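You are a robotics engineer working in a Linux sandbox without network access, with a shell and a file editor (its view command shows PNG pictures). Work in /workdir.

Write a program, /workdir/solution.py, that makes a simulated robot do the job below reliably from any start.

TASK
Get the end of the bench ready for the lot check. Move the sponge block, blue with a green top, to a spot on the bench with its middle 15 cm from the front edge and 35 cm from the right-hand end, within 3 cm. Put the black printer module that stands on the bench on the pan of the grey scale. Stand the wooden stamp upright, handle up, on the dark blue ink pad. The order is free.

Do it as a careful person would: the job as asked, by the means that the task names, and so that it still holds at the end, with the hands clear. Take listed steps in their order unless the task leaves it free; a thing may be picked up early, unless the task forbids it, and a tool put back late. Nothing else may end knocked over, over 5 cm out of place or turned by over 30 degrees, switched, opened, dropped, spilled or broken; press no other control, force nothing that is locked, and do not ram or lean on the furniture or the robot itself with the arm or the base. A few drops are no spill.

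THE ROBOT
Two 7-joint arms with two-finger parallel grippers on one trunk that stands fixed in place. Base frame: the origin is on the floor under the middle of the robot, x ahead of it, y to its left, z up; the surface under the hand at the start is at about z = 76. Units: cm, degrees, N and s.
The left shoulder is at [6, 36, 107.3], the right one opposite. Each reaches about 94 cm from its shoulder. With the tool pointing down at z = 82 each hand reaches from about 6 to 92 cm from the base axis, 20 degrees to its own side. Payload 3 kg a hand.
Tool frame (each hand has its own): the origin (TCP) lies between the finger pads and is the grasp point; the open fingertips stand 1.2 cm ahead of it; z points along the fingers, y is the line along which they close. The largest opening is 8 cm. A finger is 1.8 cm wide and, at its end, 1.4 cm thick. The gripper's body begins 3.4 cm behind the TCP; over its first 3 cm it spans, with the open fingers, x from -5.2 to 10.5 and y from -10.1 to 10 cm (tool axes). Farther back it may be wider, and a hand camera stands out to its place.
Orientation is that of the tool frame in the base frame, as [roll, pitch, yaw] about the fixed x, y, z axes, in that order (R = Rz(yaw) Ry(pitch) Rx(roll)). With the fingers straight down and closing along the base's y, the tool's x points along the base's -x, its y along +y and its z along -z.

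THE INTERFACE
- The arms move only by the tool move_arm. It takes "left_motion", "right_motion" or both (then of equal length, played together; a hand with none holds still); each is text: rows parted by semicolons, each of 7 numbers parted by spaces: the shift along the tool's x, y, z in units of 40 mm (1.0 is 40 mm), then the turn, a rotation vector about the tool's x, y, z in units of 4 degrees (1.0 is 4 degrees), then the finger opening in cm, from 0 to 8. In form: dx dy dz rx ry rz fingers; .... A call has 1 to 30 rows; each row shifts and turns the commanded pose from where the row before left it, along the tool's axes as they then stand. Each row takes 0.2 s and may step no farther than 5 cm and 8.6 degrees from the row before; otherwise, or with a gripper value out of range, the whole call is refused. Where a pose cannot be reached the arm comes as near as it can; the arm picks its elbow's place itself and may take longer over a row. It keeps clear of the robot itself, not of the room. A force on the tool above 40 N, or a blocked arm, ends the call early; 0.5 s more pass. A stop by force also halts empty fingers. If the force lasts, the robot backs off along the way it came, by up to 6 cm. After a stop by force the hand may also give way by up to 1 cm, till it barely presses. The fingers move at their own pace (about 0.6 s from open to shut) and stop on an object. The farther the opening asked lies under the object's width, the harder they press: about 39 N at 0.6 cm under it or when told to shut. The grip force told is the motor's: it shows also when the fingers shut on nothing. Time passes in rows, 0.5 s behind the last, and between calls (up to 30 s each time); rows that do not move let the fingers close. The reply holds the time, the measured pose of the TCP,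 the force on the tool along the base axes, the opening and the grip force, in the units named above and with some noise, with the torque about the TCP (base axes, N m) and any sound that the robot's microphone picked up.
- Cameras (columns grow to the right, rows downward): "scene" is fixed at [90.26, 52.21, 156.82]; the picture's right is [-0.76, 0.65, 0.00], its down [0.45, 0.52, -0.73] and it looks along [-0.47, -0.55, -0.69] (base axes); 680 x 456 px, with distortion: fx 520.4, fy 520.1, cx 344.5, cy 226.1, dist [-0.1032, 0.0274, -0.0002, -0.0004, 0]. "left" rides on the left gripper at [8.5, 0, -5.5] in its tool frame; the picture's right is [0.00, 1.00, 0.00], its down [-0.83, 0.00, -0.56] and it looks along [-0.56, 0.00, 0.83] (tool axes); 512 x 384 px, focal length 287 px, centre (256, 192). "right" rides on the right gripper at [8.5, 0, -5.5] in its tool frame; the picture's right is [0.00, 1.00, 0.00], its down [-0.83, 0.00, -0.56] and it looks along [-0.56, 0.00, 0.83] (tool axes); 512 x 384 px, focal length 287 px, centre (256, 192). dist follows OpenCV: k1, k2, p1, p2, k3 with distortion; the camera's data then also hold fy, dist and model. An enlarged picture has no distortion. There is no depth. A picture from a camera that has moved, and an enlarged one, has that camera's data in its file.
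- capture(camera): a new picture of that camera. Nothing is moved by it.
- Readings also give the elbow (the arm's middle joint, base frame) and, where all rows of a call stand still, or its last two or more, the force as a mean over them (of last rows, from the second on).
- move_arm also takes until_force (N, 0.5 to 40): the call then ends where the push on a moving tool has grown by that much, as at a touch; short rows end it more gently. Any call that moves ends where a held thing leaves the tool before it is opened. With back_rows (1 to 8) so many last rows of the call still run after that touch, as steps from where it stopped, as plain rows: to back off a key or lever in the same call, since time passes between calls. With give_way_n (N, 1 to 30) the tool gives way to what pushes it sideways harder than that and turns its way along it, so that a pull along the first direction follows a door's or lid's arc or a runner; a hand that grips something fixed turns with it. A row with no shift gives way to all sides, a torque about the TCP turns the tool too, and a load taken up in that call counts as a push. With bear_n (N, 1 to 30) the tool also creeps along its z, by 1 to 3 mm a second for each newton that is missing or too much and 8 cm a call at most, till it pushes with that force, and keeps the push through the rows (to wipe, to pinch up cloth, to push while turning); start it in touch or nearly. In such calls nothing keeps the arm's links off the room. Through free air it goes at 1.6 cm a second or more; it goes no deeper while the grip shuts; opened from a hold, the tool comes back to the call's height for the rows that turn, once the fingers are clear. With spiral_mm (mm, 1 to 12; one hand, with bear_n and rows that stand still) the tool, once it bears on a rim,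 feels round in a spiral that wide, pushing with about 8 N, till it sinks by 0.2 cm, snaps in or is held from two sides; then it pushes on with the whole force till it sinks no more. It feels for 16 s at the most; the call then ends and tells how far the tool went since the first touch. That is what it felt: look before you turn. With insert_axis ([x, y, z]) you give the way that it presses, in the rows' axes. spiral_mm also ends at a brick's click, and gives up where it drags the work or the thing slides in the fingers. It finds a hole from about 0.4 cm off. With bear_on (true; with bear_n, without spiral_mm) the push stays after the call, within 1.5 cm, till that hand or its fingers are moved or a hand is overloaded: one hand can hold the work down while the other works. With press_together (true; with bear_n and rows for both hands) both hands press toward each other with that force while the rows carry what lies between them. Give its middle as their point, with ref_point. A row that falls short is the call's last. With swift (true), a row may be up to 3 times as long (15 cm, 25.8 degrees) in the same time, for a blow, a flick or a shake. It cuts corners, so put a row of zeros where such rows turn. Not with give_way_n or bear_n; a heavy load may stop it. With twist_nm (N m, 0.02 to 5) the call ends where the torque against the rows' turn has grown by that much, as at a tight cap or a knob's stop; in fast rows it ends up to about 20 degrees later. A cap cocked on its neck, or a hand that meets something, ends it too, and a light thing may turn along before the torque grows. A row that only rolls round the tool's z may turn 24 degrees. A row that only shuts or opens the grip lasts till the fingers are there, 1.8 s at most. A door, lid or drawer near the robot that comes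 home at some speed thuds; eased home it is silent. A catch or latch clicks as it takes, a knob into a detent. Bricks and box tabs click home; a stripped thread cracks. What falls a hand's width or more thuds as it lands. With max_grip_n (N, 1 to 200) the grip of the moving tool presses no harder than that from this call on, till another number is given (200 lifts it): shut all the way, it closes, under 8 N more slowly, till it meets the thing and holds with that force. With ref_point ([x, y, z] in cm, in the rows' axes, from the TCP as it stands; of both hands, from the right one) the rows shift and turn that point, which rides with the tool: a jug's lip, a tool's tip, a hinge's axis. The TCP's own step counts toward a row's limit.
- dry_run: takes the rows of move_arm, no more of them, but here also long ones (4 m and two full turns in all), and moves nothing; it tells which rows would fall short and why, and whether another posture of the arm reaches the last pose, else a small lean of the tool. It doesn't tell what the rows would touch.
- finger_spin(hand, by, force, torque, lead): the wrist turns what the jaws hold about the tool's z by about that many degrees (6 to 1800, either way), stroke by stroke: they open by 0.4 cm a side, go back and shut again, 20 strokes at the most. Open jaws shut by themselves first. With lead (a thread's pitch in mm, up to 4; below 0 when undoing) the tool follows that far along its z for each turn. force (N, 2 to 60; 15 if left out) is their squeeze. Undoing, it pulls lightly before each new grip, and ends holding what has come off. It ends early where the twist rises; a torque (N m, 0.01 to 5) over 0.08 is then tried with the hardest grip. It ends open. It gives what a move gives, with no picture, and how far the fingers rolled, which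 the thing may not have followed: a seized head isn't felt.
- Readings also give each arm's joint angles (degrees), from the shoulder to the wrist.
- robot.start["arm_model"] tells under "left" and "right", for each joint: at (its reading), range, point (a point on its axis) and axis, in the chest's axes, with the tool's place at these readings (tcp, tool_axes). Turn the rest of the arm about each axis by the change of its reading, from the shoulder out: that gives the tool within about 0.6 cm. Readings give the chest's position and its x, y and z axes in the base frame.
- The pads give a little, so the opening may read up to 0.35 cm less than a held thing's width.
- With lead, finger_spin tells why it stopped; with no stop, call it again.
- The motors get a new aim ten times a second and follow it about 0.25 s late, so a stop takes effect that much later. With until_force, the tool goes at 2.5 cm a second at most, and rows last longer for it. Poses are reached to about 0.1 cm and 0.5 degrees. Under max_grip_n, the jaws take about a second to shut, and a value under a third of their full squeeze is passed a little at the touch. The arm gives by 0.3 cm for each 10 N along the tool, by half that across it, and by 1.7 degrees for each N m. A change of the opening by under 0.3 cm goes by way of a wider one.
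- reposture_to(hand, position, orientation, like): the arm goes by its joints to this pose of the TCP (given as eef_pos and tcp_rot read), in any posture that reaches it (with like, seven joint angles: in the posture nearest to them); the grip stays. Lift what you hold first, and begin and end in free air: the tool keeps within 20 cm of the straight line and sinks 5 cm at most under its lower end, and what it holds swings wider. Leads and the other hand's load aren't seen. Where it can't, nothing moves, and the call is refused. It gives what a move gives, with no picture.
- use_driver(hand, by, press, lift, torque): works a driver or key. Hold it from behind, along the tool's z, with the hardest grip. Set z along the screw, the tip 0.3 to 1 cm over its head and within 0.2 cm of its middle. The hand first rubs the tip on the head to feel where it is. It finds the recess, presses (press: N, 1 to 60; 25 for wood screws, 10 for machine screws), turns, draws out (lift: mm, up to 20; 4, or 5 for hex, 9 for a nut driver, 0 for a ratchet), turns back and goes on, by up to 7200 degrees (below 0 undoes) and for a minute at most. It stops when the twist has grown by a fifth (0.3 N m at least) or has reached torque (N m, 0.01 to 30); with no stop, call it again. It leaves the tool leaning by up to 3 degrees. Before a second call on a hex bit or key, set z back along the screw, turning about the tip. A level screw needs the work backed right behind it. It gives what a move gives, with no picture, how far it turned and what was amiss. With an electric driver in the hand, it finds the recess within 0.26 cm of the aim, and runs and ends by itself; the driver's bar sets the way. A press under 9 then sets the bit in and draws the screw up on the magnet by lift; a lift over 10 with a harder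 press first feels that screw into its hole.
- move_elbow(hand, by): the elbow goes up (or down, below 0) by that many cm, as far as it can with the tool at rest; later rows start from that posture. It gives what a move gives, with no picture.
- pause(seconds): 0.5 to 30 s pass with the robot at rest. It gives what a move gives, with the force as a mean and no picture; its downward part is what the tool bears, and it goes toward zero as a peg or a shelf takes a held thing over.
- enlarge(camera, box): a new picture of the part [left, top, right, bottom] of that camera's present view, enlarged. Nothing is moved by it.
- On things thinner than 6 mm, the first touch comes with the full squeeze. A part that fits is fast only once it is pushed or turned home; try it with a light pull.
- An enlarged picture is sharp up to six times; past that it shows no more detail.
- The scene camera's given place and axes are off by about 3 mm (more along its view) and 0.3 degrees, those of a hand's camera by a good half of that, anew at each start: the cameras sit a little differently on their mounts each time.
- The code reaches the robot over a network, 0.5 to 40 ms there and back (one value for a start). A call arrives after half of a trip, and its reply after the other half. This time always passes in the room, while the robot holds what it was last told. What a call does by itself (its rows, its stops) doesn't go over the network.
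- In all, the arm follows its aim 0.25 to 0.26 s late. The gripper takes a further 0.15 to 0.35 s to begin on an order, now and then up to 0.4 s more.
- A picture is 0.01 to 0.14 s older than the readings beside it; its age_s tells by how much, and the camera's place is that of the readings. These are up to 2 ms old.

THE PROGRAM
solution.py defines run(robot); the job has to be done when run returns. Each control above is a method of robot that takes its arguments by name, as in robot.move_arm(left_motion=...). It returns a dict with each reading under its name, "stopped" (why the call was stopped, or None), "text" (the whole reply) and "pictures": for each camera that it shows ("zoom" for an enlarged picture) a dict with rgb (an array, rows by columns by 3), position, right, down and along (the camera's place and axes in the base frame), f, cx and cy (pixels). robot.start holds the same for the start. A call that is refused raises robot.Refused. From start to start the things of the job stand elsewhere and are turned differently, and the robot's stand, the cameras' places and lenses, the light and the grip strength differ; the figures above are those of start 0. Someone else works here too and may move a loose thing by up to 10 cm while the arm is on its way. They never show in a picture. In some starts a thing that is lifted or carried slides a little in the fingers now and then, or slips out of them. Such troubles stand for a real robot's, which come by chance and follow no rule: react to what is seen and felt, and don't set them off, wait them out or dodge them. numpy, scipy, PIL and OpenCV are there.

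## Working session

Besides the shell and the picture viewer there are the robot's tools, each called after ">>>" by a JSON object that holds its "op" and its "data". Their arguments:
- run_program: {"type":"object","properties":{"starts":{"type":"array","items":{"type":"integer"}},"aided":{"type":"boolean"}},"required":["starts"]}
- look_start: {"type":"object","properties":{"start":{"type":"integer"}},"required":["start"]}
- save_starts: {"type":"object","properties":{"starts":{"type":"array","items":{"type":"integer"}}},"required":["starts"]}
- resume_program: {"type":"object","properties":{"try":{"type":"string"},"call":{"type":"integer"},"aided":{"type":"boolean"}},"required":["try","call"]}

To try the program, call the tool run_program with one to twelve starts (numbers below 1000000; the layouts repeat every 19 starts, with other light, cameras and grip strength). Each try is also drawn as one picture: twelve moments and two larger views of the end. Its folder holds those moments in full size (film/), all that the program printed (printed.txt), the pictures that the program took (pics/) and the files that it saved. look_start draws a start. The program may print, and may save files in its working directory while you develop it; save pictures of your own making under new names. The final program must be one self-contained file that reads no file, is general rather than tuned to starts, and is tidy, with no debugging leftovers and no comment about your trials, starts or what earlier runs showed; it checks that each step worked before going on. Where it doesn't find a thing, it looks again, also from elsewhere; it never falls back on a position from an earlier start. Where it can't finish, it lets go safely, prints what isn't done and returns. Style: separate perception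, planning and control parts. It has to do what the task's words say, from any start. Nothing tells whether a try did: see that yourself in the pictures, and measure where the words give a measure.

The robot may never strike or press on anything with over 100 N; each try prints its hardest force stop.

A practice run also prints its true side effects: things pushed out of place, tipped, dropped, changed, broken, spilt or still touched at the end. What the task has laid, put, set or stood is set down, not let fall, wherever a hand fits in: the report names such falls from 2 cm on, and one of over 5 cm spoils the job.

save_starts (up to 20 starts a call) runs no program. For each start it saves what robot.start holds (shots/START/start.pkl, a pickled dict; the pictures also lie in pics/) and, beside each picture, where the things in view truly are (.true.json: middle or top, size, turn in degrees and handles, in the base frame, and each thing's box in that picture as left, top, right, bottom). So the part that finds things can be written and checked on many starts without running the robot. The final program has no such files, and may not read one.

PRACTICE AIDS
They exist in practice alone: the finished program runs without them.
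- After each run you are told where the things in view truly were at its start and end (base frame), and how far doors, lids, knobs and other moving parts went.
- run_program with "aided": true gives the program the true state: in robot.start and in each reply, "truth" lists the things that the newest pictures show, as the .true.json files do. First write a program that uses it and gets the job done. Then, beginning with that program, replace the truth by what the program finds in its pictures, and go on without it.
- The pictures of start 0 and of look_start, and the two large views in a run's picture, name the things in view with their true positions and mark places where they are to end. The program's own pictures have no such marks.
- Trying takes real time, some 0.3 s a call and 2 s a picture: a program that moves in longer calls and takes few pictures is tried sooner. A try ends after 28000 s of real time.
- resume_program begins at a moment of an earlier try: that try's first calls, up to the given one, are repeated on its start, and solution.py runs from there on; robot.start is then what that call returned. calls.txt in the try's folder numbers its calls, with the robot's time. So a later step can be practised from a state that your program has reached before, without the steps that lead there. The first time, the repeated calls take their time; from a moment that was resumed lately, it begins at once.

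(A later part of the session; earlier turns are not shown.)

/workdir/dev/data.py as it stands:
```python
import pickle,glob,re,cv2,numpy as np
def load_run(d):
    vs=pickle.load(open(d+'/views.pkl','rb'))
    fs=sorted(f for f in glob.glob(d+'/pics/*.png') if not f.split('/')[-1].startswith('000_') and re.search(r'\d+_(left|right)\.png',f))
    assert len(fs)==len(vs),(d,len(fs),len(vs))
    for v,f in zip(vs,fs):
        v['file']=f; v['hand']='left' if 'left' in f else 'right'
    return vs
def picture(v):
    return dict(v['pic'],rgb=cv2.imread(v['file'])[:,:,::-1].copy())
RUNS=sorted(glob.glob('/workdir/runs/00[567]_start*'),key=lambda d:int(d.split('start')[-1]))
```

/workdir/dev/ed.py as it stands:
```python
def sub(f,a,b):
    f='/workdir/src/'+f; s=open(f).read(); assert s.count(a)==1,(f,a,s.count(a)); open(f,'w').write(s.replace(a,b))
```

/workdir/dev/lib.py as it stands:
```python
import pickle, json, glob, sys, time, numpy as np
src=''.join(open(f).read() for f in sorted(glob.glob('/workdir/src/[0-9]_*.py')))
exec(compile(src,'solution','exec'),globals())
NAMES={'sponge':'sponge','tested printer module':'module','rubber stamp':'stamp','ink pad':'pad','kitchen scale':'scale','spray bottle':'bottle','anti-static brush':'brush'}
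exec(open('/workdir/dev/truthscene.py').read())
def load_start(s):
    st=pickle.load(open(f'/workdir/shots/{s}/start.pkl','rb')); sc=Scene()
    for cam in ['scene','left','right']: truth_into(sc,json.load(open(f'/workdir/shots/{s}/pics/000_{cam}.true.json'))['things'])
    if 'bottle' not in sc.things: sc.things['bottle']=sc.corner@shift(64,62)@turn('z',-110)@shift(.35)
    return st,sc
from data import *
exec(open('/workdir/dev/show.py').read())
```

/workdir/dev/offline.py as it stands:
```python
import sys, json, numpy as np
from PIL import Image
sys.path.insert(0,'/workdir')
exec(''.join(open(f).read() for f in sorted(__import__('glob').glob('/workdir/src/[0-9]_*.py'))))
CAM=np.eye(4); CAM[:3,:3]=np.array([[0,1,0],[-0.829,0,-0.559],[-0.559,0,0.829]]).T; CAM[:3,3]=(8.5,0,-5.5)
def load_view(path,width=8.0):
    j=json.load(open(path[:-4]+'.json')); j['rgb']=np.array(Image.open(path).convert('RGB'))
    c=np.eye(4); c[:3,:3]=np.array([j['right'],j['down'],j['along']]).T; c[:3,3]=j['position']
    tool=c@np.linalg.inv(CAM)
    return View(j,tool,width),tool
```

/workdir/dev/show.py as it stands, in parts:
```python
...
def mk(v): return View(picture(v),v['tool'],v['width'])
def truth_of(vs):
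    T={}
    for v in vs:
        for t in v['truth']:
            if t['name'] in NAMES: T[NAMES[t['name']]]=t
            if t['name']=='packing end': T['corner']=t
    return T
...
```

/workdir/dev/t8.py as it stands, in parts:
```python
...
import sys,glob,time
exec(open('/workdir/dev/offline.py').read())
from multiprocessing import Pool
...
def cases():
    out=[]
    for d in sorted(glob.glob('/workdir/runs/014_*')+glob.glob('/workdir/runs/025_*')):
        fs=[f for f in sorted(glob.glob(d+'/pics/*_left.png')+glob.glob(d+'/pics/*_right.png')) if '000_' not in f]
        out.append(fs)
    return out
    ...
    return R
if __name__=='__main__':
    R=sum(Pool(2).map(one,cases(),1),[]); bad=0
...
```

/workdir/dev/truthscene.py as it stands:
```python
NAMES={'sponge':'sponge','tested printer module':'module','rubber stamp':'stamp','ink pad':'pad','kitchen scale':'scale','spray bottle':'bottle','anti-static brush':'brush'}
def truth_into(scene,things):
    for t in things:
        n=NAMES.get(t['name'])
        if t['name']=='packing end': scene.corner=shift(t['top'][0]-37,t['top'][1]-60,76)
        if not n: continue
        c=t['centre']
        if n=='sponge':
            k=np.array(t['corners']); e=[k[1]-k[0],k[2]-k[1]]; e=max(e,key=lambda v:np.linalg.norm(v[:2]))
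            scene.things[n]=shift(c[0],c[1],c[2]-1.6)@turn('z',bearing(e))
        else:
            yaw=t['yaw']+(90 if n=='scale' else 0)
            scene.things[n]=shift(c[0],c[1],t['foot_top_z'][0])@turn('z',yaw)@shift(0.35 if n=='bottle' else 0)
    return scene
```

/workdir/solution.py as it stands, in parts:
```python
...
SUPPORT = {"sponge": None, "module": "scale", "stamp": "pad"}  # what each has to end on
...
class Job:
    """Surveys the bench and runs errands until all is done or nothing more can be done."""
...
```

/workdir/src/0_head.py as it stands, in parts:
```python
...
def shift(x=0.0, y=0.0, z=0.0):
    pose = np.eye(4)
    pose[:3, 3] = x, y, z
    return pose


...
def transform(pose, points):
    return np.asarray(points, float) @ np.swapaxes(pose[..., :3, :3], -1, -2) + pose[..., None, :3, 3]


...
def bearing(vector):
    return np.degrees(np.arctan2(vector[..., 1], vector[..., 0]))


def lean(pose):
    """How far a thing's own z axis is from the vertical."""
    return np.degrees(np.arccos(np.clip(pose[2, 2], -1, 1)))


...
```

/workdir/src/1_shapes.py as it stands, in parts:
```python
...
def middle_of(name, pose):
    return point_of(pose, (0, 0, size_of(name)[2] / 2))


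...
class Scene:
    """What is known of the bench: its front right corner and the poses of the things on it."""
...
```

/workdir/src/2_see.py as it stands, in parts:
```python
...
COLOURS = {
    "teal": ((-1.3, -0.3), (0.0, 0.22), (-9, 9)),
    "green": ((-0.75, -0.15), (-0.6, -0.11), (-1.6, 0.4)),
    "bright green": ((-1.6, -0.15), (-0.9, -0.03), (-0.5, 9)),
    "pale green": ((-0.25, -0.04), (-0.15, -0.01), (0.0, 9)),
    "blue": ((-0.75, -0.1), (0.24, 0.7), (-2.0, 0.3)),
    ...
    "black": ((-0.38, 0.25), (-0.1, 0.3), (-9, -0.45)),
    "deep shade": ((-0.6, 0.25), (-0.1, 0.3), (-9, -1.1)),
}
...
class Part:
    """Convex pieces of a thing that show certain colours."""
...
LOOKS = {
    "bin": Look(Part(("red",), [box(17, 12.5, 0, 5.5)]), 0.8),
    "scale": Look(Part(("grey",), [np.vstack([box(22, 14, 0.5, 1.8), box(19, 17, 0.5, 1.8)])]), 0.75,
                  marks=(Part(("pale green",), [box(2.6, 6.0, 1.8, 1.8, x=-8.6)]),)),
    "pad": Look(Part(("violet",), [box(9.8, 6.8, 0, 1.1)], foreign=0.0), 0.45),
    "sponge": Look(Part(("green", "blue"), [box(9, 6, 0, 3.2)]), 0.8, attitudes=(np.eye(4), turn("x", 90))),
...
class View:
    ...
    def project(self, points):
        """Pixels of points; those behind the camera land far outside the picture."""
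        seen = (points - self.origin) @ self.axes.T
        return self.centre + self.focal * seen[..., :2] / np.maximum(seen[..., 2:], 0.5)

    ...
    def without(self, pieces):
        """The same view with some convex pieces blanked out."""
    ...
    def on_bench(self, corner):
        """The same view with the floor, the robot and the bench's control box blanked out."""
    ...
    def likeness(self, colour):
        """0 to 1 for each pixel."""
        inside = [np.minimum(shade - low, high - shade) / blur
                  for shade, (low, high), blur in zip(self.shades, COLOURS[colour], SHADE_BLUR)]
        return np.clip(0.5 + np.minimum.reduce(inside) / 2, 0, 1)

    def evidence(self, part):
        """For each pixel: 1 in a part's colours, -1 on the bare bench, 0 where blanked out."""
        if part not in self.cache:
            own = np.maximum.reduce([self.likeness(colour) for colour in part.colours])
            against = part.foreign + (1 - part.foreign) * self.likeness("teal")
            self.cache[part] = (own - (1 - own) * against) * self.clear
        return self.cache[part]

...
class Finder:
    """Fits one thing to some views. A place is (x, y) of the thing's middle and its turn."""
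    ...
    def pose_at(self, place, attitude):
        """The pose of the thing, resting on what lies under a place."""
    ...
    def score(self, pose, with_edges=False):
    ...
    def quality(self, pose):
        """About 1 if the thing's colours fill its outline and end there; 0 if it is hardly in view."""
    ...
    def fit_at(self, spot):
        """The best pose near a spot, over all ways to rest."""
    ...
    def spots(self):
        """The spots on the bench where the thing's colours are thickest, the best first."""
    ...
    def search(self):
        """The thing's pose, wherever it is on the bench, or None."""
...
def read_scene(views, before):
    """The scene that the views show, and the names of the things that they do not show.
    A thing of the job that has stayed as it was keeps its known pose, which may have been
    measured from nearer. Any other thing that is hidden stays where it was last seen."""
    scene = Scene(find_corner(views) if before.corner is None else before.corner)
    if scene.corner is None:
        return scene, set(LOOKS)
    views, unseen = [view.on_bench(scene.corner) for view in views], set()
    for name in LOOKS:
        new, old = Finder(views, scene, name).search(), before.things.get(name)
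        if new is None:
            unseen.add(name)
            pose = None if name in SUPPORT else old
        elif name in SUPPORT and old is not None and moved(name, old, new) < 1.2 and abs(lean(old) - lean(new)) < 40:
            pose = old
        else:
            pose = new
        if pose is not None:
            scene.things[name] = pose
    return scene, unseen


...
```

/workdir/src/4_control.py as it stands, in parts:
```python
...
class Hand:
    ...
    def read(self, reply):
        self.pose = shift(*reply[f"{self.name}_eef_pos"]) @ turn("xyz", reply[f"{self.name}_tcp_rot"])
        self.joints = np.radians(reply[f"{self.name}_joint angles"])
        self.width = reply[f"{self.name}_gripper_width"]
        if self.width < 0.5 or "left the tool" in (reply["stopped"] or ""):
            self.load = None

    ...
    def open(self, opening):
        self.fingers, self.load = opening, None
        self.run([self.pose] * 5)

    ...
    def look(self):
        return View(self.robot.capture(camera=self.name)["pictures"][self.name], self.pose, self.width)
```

View /tmp/a.png

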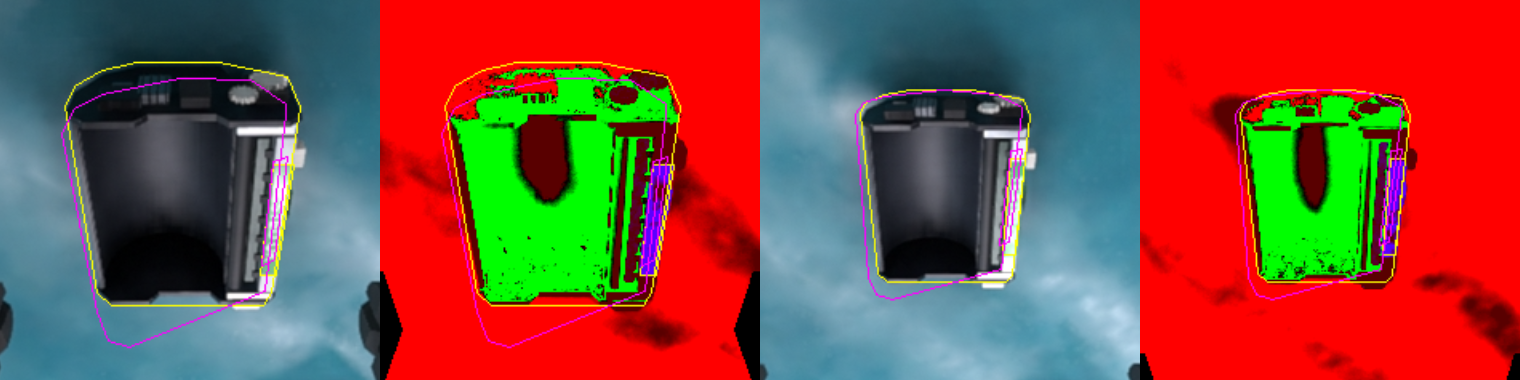

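```bash
cd /workdir; cat > dev/pan.py <<'E'
import sys; sys.path.insert(0,'/workdir/dev')
from lib import *
from PIL import Image
def pan(v,V,F,poses,zoom):
    im=picture(v)['rgb']; ev=V.evidence(F.look.body)
    e=(np.dstack([np.clip(-ev,0,1),np.clip(ev,0,1),V.likeness('bright green')])*255).astype('u1').copy()
    c=V.project(middle_of('module',poses[0])[None])[0]; M=np.float32([[zoom,0,125-zoom*c[0]],[0,zoom,125-zoom*c[1]]]); out=[]
    for I in (im,e):
        I=cv2.warpAffine(I,M,(250,250))
        for p,col in zip(poses,[(255,255,0),(255,0,255)]):
            for piece in (F.look.body.pieces[0],F.look.marks[0].pieces[0]):
                cv2.polylines(I,[cv2.convexHull(((V.project(transform(p,piece))-c)*zoom+125).astype(np.int32))],True,col,1)
        out.append(I)
    return np.vstack(out)
E
OMP_NUM_THREADS=1 python - <<'E'
exec(open('dev/pan.py').read())
cols=[]
for d,ns,corner in (('runs/026_start13',[15,17],shift(23,-40,76)),('runs/026_start2',[52],shift(28,-40,76))):
    for v in load_run(d):
        if v['n'] in ns:
            sc=Scene(corner); sc.things['scale']=corner@shift(39,15)
            T=truth_of([v])['module']; V=mk(v).on_bench(corner); F=Finder([V],sc,'module'); p=F.search()
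            t=F.pose_at(np.r_[T['centre'][:2],T['yaw']],np.eye(4)); print(d,v['n'],T['centre'],T['yaw'],middle_of('module',p).round(1),bearing(p[:3,0]).round(),round(F.score(p,True)),round(F.score(t,True)))
            cols.append(pan(v,V,F,[t,p],1.2))
vs=[v for v in load_run('runs/026_start16') if 29<v['n']<40]; corner=shift(18,-40,76)
F=Finder([mk(v).on_bench(corner) for v in vs],Scene(corner),'module'); print(F.spots().round())
p=F.fit_at(np.array([50,8.])); print(middle_of('module',p).round(1),p[2,:3].round(1),F.quality(p))
for v,V in list(zip(vs,F.views))[:3]: cols.append(pan(v,V,F,[p],3))
Image.fromarray(np.hstack(cols)).save('/tmp/a.png')
E
```

```text
runs/026_start13 15 [46.1, 34.2, 77.6] 67.0 [46.4 34.8 77.6] 68.0 10596 7243
runs/026_start13 17 [46.1, 34.2, 77.6] 67.0 [46.8 35.1 77.6] 69.0 12234 8511
runs/026_start2 52 [68.5, -25.0, 79.4] -45.0 [ 67.8 -25.9  79.4] -45.0 13812 9559
[[ 69.  41.]
 [ 51.  52.]
 [ 48. -31.]
 [ 50.   7.]
 [ 47.  65.]]
[50.1  7.9 79.4] [1. 0. 0.] -0.3860727
```

View /tmp/a.png

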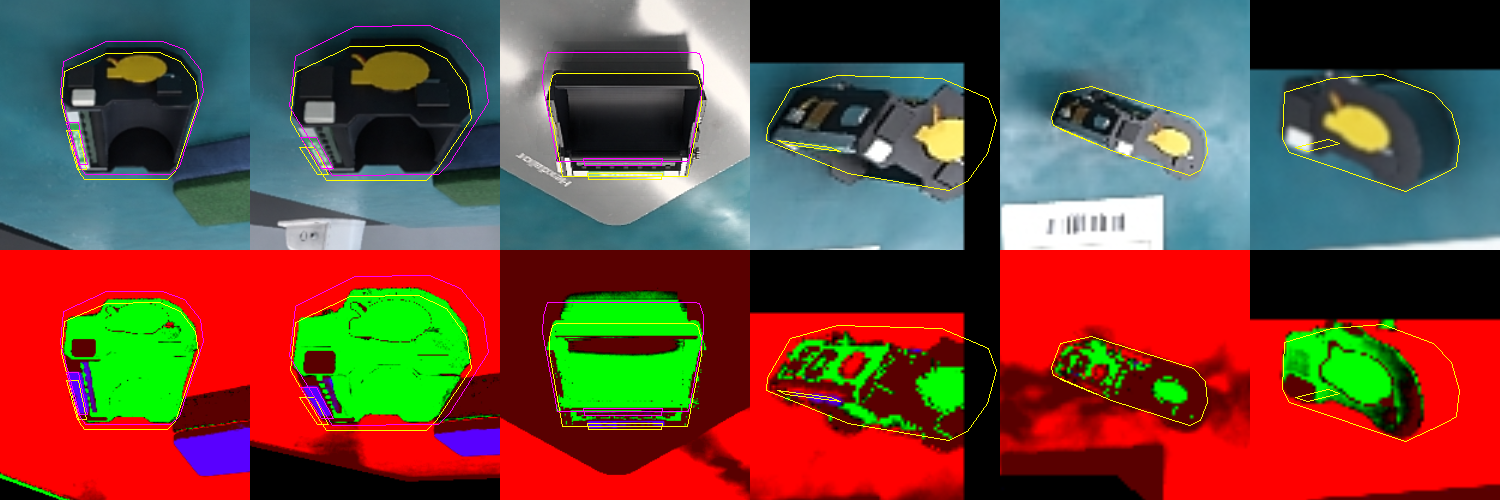

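```bash
cd /workdir; cat > dev/t9.py <<'E'
import sys,glob
exec(open('/workdir/dev/offline.py').read())
from dataclasses import replace
from multiprocessing import Pool
COLOURS['dull']=((-0.38,0.25),(-0.1,0.3),(-9,float(sys.argv[1])))
M=LOOKS['module']; L=replace(M,body=Part(('dull','deep shade','yellow'),M.body.pieces),quality=1.0,lookalikes=('bin','stamp','scale'))
def surveys(d):
    fs=[f for f in sorted(glob.glob(d+'/pics/*_left.png')+glob.glob(d+'/pics/*_right.png')) if '000_' not in f]
    out=[];buf=[]
    for f in fs:
        j=json.load(open(f[:-4]+'.json'))
        if j['position'][2]>115 and abs(abs(j['position'][1])-22)<1.5: buf.append(f)
        if len(buf)==4: out.append(buf); buf=[]
    return out
def one(a):
    fs,spot=a; views=[load_view(f)[0] for f in fs]; LOOKS['module']=M; sc,_=read_scene(views,Scene()); vs=[v.on_bench(sc.corner) for v in views]
    if spot is None: spot=middle_of('module',sc.things['module'])[:2]
    LOOKS['module']=L; F=Finder(vs,sc.without('module'),'module'); true=[];false=[]
    for s in F.spots():
        p=F.fit_at(s); m=middle_of('module',p); (true if np.linalg.norm(m[:2]-spot)<4 else false).append((round(float(F.quality(p)),2),round(lean(p)),(m[:2]-sc.corner[:2,3]).round().tolist()))
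    return fs[0][14:30],max(true,default=None),max(false,default=None)
if __name__=='__main__':
    cases=[(s,np.array([50,8.])) for s in surveys('/workdir/runs/026_start16')[1:3]]+[(s,np.array([63.3,-13.3])) for s in surveys('/workdir/runs/014_start101')[2:4]]
    cases+=[(surveys(d)[0],None) for d in sorted(glob.glob('/workdir/runs/025_*')+glob.glob('/workdir/runs/014_*'))]
    for r in Pool(2).map(one,cases,1): print(*r)
E
OMP_NUM_THREADS=1 python dev/t9.py 0.35
```

```text
026_start16/pics (0.32, 90, [32.0, 48.0]) (0.31, 90, [40.0, 24.0])
026_start16/pics (0.31, 90, [32.0, 48.0]) (0.32, 90, [64.0, 59.0])
014_start101/pic (0.39, 90, [30.0, 22.0]) (0.58, 90, [25.0, 97.0])
014_start101/pic (0.36, 90, [29.0, 21.0]) (0.57, 90, [25.0, 97.0])
014_start100/pic (0.63, 0, [10.0, 46.0]) (0.48, 90, [25.0, 102.0])
014_start101/pic (0.65, 0, [12.0, 54.0]) (0.61, 90, [25.0, 97.0])
014_start102/pic (0.73, 0, [19.0, 65.0]) (0.23, 90, [65.0, 60.0])
014_start103/pic (0.54, 0, [40.0, 62.0]) (0.21, 90, [65.0, 60.0])
014_start104/pic (0.61, 0, [21.0, 61.0]) (0.29, 90, [64.0, 59.0])
014_start105/pic (0.62, 0, [11.0, 47.0]) (0.64, 90, [25.0, 98.0])
025_start106/pic (0.65, 0, [31.0, 56.0]) (0.29, 90, [65.0, 60.0])
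025_start107/pic (0.65, 0, [20.0, 62.0]) (0.51, 25, [78.0, 61.0])
025_start108/pic (0.61, 0, [23.0, 74.0]) (0.29, 25, [29.0, 101.0])
025_start109/pic (0.49, 0, [26.0, 64.0]) (0.22, 90, [69.0, 63.0])
025_start110/pic (0.67, 0, [9.0, 51.0]) (0.7, 90, [25.0, 98.0])
025_start111/pic (0.55, 0, [27.0, 35.0]) (0.62, 90, [40.0, 24.0])
025_start112/pic (0.64, 0, [11.0, 54.0]) (0.47, 90, [80.0, 60.0])
025_start113/pic (0.63, 0, [31.0, 47.0]) (0.54, 90, [25.0, 99.0])
025_start114/pic (0.66, 0, [17.0, 56.0]) (0.25, 90, [65.0, 60.0])
025_start115/pic (0.68, 0, [16.0, 48.0]) (0.57, 90, [25.0, 109.0])
025_start116/pic (0.45, 0, [14.0, 67.0]) (0.53, 90, [25.0, 102.0])
025_start117/pic (0.58, 0, [32.0, 49.0]) (0.48, 25, [78.0, 61.0])
```

```bash
cd /workdir; python - <<'E'
import sys; sys.path.insert(0,'dev')
from ed import sub
sub('2_see.py','''    measured from nearer. Any other thing that is hidden stays where it was last seen."""''','''    measured from nearer. A thing that does not show stays where it was last seen."""''')
sub('2_see.py','''            pose = None if name in SUPPORT else old
''','''            pose = old
''')
E
(cat src/[0-9]_*.py dev/spy.py; echo "SAB={'module':[5,6]}"; cat dev/sab2.py; cat <<'E'
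_und=Job.undone
Job.undone=lambda s:[n for n in _und(s) if n=='module']
E
) > solution.py
```

```text
(no output)
```

>>> {"op": "run_program", "data": {"starts": [16,5,8], "aided": true}}

```text
start 16: the program ran to its end; ended at 269 s after 87 calls; force stops 0; side effects: module tested1 tipped; picture: runs/027_start16/film.png
truly, at the start (base frame, cm): sponge middle [63.7, 24.4, 77.6]; packing end top [55.0, 20.0, 76.0], turned -90.0 degrees; tested printer module middle [45.1, -5.8, 77.6], turned -173.0 degrees; kitchen scale pan top [58.8, -25.0, 77.8], turned -90.0 degrees; rubber stamp middle [82.1, 11.5, 79.9], turned -12.0 degrees; ink pad middle [60.3, -8.9, 76.6], turned -95.0 degrees; spray bottle trigger middle [83.3, 25.4, 98.5], turned to -0.0 degrees (shut 0.0, open 20.0); kitchen scale middle [57.0, -25.0, 76.9], turned -90.0 degrees; spray bottle middle [82.0, 22.0, 89.5], turned -110.0 degrees; lot card middle [63.0, 8.0, 76.0], turned -86.0 degrees; anti-static brush middle [67.9, 42.3, 77.0], turned -10.0 degrees
truly, at the end (base frame, cm): sponge middle [63.7, 24.4, 77.6]; packing end top [55.0, 20.0, 76.0], turned -90.0 degrees; tested printer module middle [50.0, 7.9, 79.5], turned 179.0 degrees; rubber stamp middle [82.1, 11.5, 79.9], turned -12.0 degrees; ink pad middle [60.3, -8.9, 76.6], turned -95.0 degrees; reject bin middle [53.5, 61.0, 78.7], turned -90.0 degrees
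truly, parts that move: spray bottle trigger turns from 0 (shut) to 20 (open) degrees: -0 at the start, -0 to -0 on the way, -0 at the end; kitchen scale tare button slides from 0 (shut) to 2 (open) mm: -0 at the start, -0 to -0 on the way, -0 at the end
[13 t=33] survey module:0.1/0-0 sponge:0.0/0-0 stamp:0.3/0-0 pad:0.0/0-0 scale:0.1/0-0 bottle:0.7/0-0 todo ['module']
SABOTAGE module 5 [50.  8.] -22
  [15] sight module:0.3/0-0
  [17] sight module:0.7/0-0
  [19] grip right 5.74 tilt 30
  [24] touch True -0.14 5.73
  [27] sight module:0.1/90-90
  [47] views 4 True
[47 t=127] survey module:0.1/90-90 sponge:0.0/0-0 stamp:0.3/0-0 pad:0.1/0-0 scale:0.0/0-0 bottle:0.7/0-0 todo ['module']
  [67] views 4 True
[67 t=198] survey module:0.1/90-90 sponge:0.0/0-0 stamp:0.3/0-0 pad:0.1/0-0 scale:0.0/0-0 bottle:0.7/0-0 todo ['module']
  [87] views 4 True
[87 t=269] survey module:0.1/90-90 sponge:0.0/0-0 stamp:0.3/0-0 pad:0.1/0-0 scale:0.0/0-0 bottle:0.6/0-0 todo ['module']
joints [-88.0, -57.0, 34.0, 145.0, 28.0, 87.0, -39.0] [-41.0, -46.0, 1.0, 147.0, 1.0, 79.0, -10.0]
Not done: the printer module does not stand on the pan of the scale

start 5: the program ran to its end; ended at 129 s after 50 calls; force stops 0; side effects: none; picture: runs/027_start5/film.png
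truly, at the start (base frame, cm): sponge middle [57.7, 8.5, 77.6]; packing end top [65.0, 20.0, 76.0], turned -90.0 degrees; tested printer module middle [37.6, 5.9, 77.6], turned 20.0 degrees; kitchen scale pan top [68.8, -25.0, 77.8], turned -90.0 degrees; rubber stamp middle [86.1, 2.1, 79.9], turned -109.0 degrees; ink pad middle [68.0, -7.3, 76.6], turned -19.0 degrees; kitchen scale tare button middle [58.4, -30.5, 77.9], slid to -0.0 (shut 0.0, open 0.2); kitchen scale middle [67.0, -25.0, 76.9], turned -90.0 degrees; lot card middle [73.0, 8.0, 76.0], turned -86.0 degrees; spray bottle trigger middle [93.3, 25.4, 98.5], turned to -0.0 degrees (shut 0.0, open 20.0)
truly, at the end (base frame, cm): sponge middle [57.7, 8.5, 77.6]; packing end top [65.0, 20.0, 76.0], turned -90.0 degrees; tested printer module middle [68.9, -25.2, 79.4], turned -30.0 degrees; kitchen scale pan top [68.8, -25.0, 77.8], turned -90.0 degrees; rubber stamp middle [86.1, 2.1, 79.9], turned -109.0 degrees; ink pad middle [68.0, -7.3, 76.6], turned -19.0 degrees
truly, parts that move: kitchen scale tare button slides from 0 (shut) to 2 (open) mm: -0 at the start, -0 to -0 on the way, -0 at the end; spray bottle trigger turns from 0 (shut) to 20 (open) degrees: -0 at the start, -0 to -0 on the way, -0 at the end
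[13 t=35] survey module:0.4/0-0 sponge:0.2/0-0 stamp:0.2/0-0 pad:0.2/0-0 scale:0.2/0-0 bottle:[91.6, 21.4, 91.0]/0 todo ['module']
SABOTAGE module 5 [42.  0.] -170
  [16] sight module:0.0/0-0
The module needs another look: there is no clear path for the right hand
[26 t=70] survey module:0.0/0-0 sponge:0.2/0-0 stamp:0.2/0-0 pad:0.2/0-0 scale:0.2/0-0 bottle:[91.6, 21.4, 91.0]/0 todo ['module']
  [28] sight module:0.0/0-0
  [30] sight module:0.0/0-0
  [32] grip right 5.73 tilt 0
  [37] touch True -0.01 5.73
  [40] sight module:0.1/0-0
[50 t=129] survey module:0.1/0-0 sponge:0.2/0-0 stamp:0.2/0-0 pad:0.2/0-0 scale:0.2/0-0 bottle:[91.6, 21.4, 91.0]/0 todo []
joints [-27.0, -46.0, -10.0, 147.0, -7.0, 79.0, -3.0] [-14.0, -49.0, -20.0, 147.0, -15.0, 81.0, 6.0]
The bench is ready for the lot check.

start 8: the program ran to its end; ended at 167 s after 58 calls; force stops 0; side effects: module tested1 tipped; picture: runs/027_start8/film.png
truly, at the start (base frame, cm): sponge middle [55.5, 33.8, 77.6]; packing end top [55.0, 20.0, 76.0], turned -90.0 degrees; tested printer module middle [58.7, 22.3, 77.6], turned -77.0 degrees; kitchen scale pan top [58.8, -25.0, 77.8], turned -90.0 degrees; rubber stamp middle [80.6, -1.6, 79.9], turned -134.0 degrees; ink pad middle [47.3, -7.3, 76.6], turned 126.0 degrees; lot card middle [63.0, 8.0, 76.0], turned -86.0 degrees; spray bottle middle [82.0, 22.0, 89.5], turned -110.0 degrees; kitchen scale middle [57.0, -25.0, 76.9], turned -90.0 degrees; anti-static brush middle [67.8, 42.3, 77.0], turned -10.0 degrees; kitchen scale tare button middle [48.4, -30.5, 77.9], slid to -0.0 (shut 0.0, open 0.2); reject bin middle [53.5, 61.0, 78.7], turned -90.0 degrees
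truly, at the end (base frame, cm): sponge middle [55.5, 33.8, 77.6]; packing end top [55.0, 20.0, 76.0], turned -90.0 degrees; tested printer module middle [62.1, 3.9, 79.6], turned -125.0 degrees; kitchen scale pan top [58.8, -25.0, 77.8], turned -90.0 degrees; rubber stamp middle [80.6, -1.6, 79.9], turned -134.0 degrees; ink pad middle [47.3, -7.3, 76.6], turned 126.0 degrees; reject bin middle [53.5, 61.0, 78.7], turned -90.0 degrees
truly, parts that move: kitchen scale tare button slides from 0 (shut) to 2 (open) mm: -0 at the start, -0 to -0 on the way, -0 at the end; spray bottle trigger turns from 0 (shut) to 20 (open) degrees: -0 at the start, -0 to -0 on the way, -0 at the end
[13 t=35] survey module:0.6/0-0 sponge:0.7/0-0 stamp:0.4/0-0 pad:0.4/0-0 scale:0.2/0-0 bottle:0.9/0-0 todo ['module']
SABOTAGE module 5 [62.  4.] -105
  [16] sight module:0.4/0-0
  [18] sight module:0.5/0-0
  [20] grip right 5.79 tilt 30
  [25] touch True -0.09 5.79
  [28] sight module:0.1/90-90
[38 t=102] survey module:0.1/90-90 sponge:0.7/0-0 stamp:0.4/0-0 pad:0.4/0-0 scale:0.3/0-0 bottle:1.0/0-0 todo ['module']
[48 t=133] survey module:0.1/90-90 sponge:0.7/0-0 stamp:0.4/0-0 pad:0.3/0-0 scale:0.2/0-0 bottle:0.9/0-0 todo ['module']
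[58 t=167] survey module:0.1/90-90 sponge:0.7/0-0 stamp:0.4/0-0 pad:0.4/0-0 scale:0.2/0-0 bottle:1.0/0-0 todo ['module']
joints [25.0, -68.0, -41.0, 144.0, -38.0, 96.0, 32.0] [-12.0, -49.0, -20.0, 146.0, -15.0, 81.0, 6.0]
Not done: the printer module does not stand on the pan of the scale
```

```bash
cd /workdir; ls; wc -l src/*.py; cat src/0_*.py | head -150
```

```text
dev
pics
runs
shots
solution.py
src
src_bak1
src_bak2
start0
   91 src/0_head.py
  126 src/1_shapes.py
  353 src/2_see.py
  393 src/3_plan.py
  102 src/4_control.py
  250 src/5_job.py
 1315 total
"""Get the end of the bench ready for the lot check.

The sponge goes to a measured spot on the bench, the printer module on the pan of the
scale, and the stamp upright on the ink pad. The program works in rounds: survey the bench
with the hand cameras, pick a step that is not done, plan it, carry it out, survey again.

Parts: shapes and geometry, perception, planning, control, the job.
Lengths are in cm, angles in degrees (joint angles in radians), poses are 4 x 4 matrices.
"""
from contextlib import suppress
from copy import copy
from dataclasses import dataclass, field
from itertools import product
from operator import itemgetter

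import cv2
import numpy as np
from scipy.spatial.transform import Rotation

BENCH_Z = 76.0
SPONGE_SPOT = (15.0, 35.0)  # from the front edge, from the right-hand end
SUPPORT = {"sponge": None, "module": "scale", "stamp": "pad"}  # what each has to end on
HANDS = ("left", "right")

first_item = itemgetter(0)


class Setback(Exception):
    """A step did not go as planned; the bench has to be looked at afresh."""


# ======================================================================================
# Geometry
# ======================================================================================

def shift(x=0.0, y=0.0, z=0.0):
    pose = np.eye(4)
    pose[:3, 3] = x, y, z
    return pose


def turn(axis, degrees):
    pose = np.eye(4)
    pose[:3, :3] = Rotation.from_euler(axis, degrees, degrees=True).as_matrix()
    return pose


def transform(pose, points):
    return np.asarray(points, float) @ np.swapaxes(pose[..., :3, :3], -1, -2) + pose[..., None, :3, 3]


def point_of(pose, point):
    return pose[:3, :3] @ np.asarray(point, float) + pose[:3, 3]


def rotation_between(a, b):
    """The turn, in base axes, that takes pose a to pose b."""
    return Rotation.from_matrix(b[..., :3, :3] @ np.swapaxes(a[..., :3, :3], -1, -2))


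def distance(a, b):
    return np.linalg.norm(a[..., :3, 3] - b[..., :3, 3], axis=-1)


def bearing(vector):
    return np.degrees(np.arctan2(vector[..., 1], vector[..., 0]))


def lean(pose):
    """How far a thing's own z axis is from the vertical."""
    return np.degrees(np.arccos(np.clip(pose[2, 2], -1, 1)))


def wrap(degrees, period=360.0):
    return (degrees + period / 2) % period - period / 2


def tool_pose(position, heading=0.0, tilt=0.0):
    """Fingers down, then tilted towards the heading; they close level, across the heading."""
    return shift(*position) @ turn("z", heading) @ turn("y", 180.0 - tilt)


def box_corners(low, high):
    return np.array(list(product(*zip(low, high))), float)


def box_edges(low, high, spacing=2.0):
    """Points along the twelve edges of a box."""
    ticks = [np.linspace(a, b, int(np.ceil((b - a) / spacing)) + 1) for a, b in zip(low, high)]
    grid = np.array(list(product(*ticks)))
    return grid[(np.isclose(grid, low) | np.isclose(grid, high)).sum(axis=1) >= 2]
```

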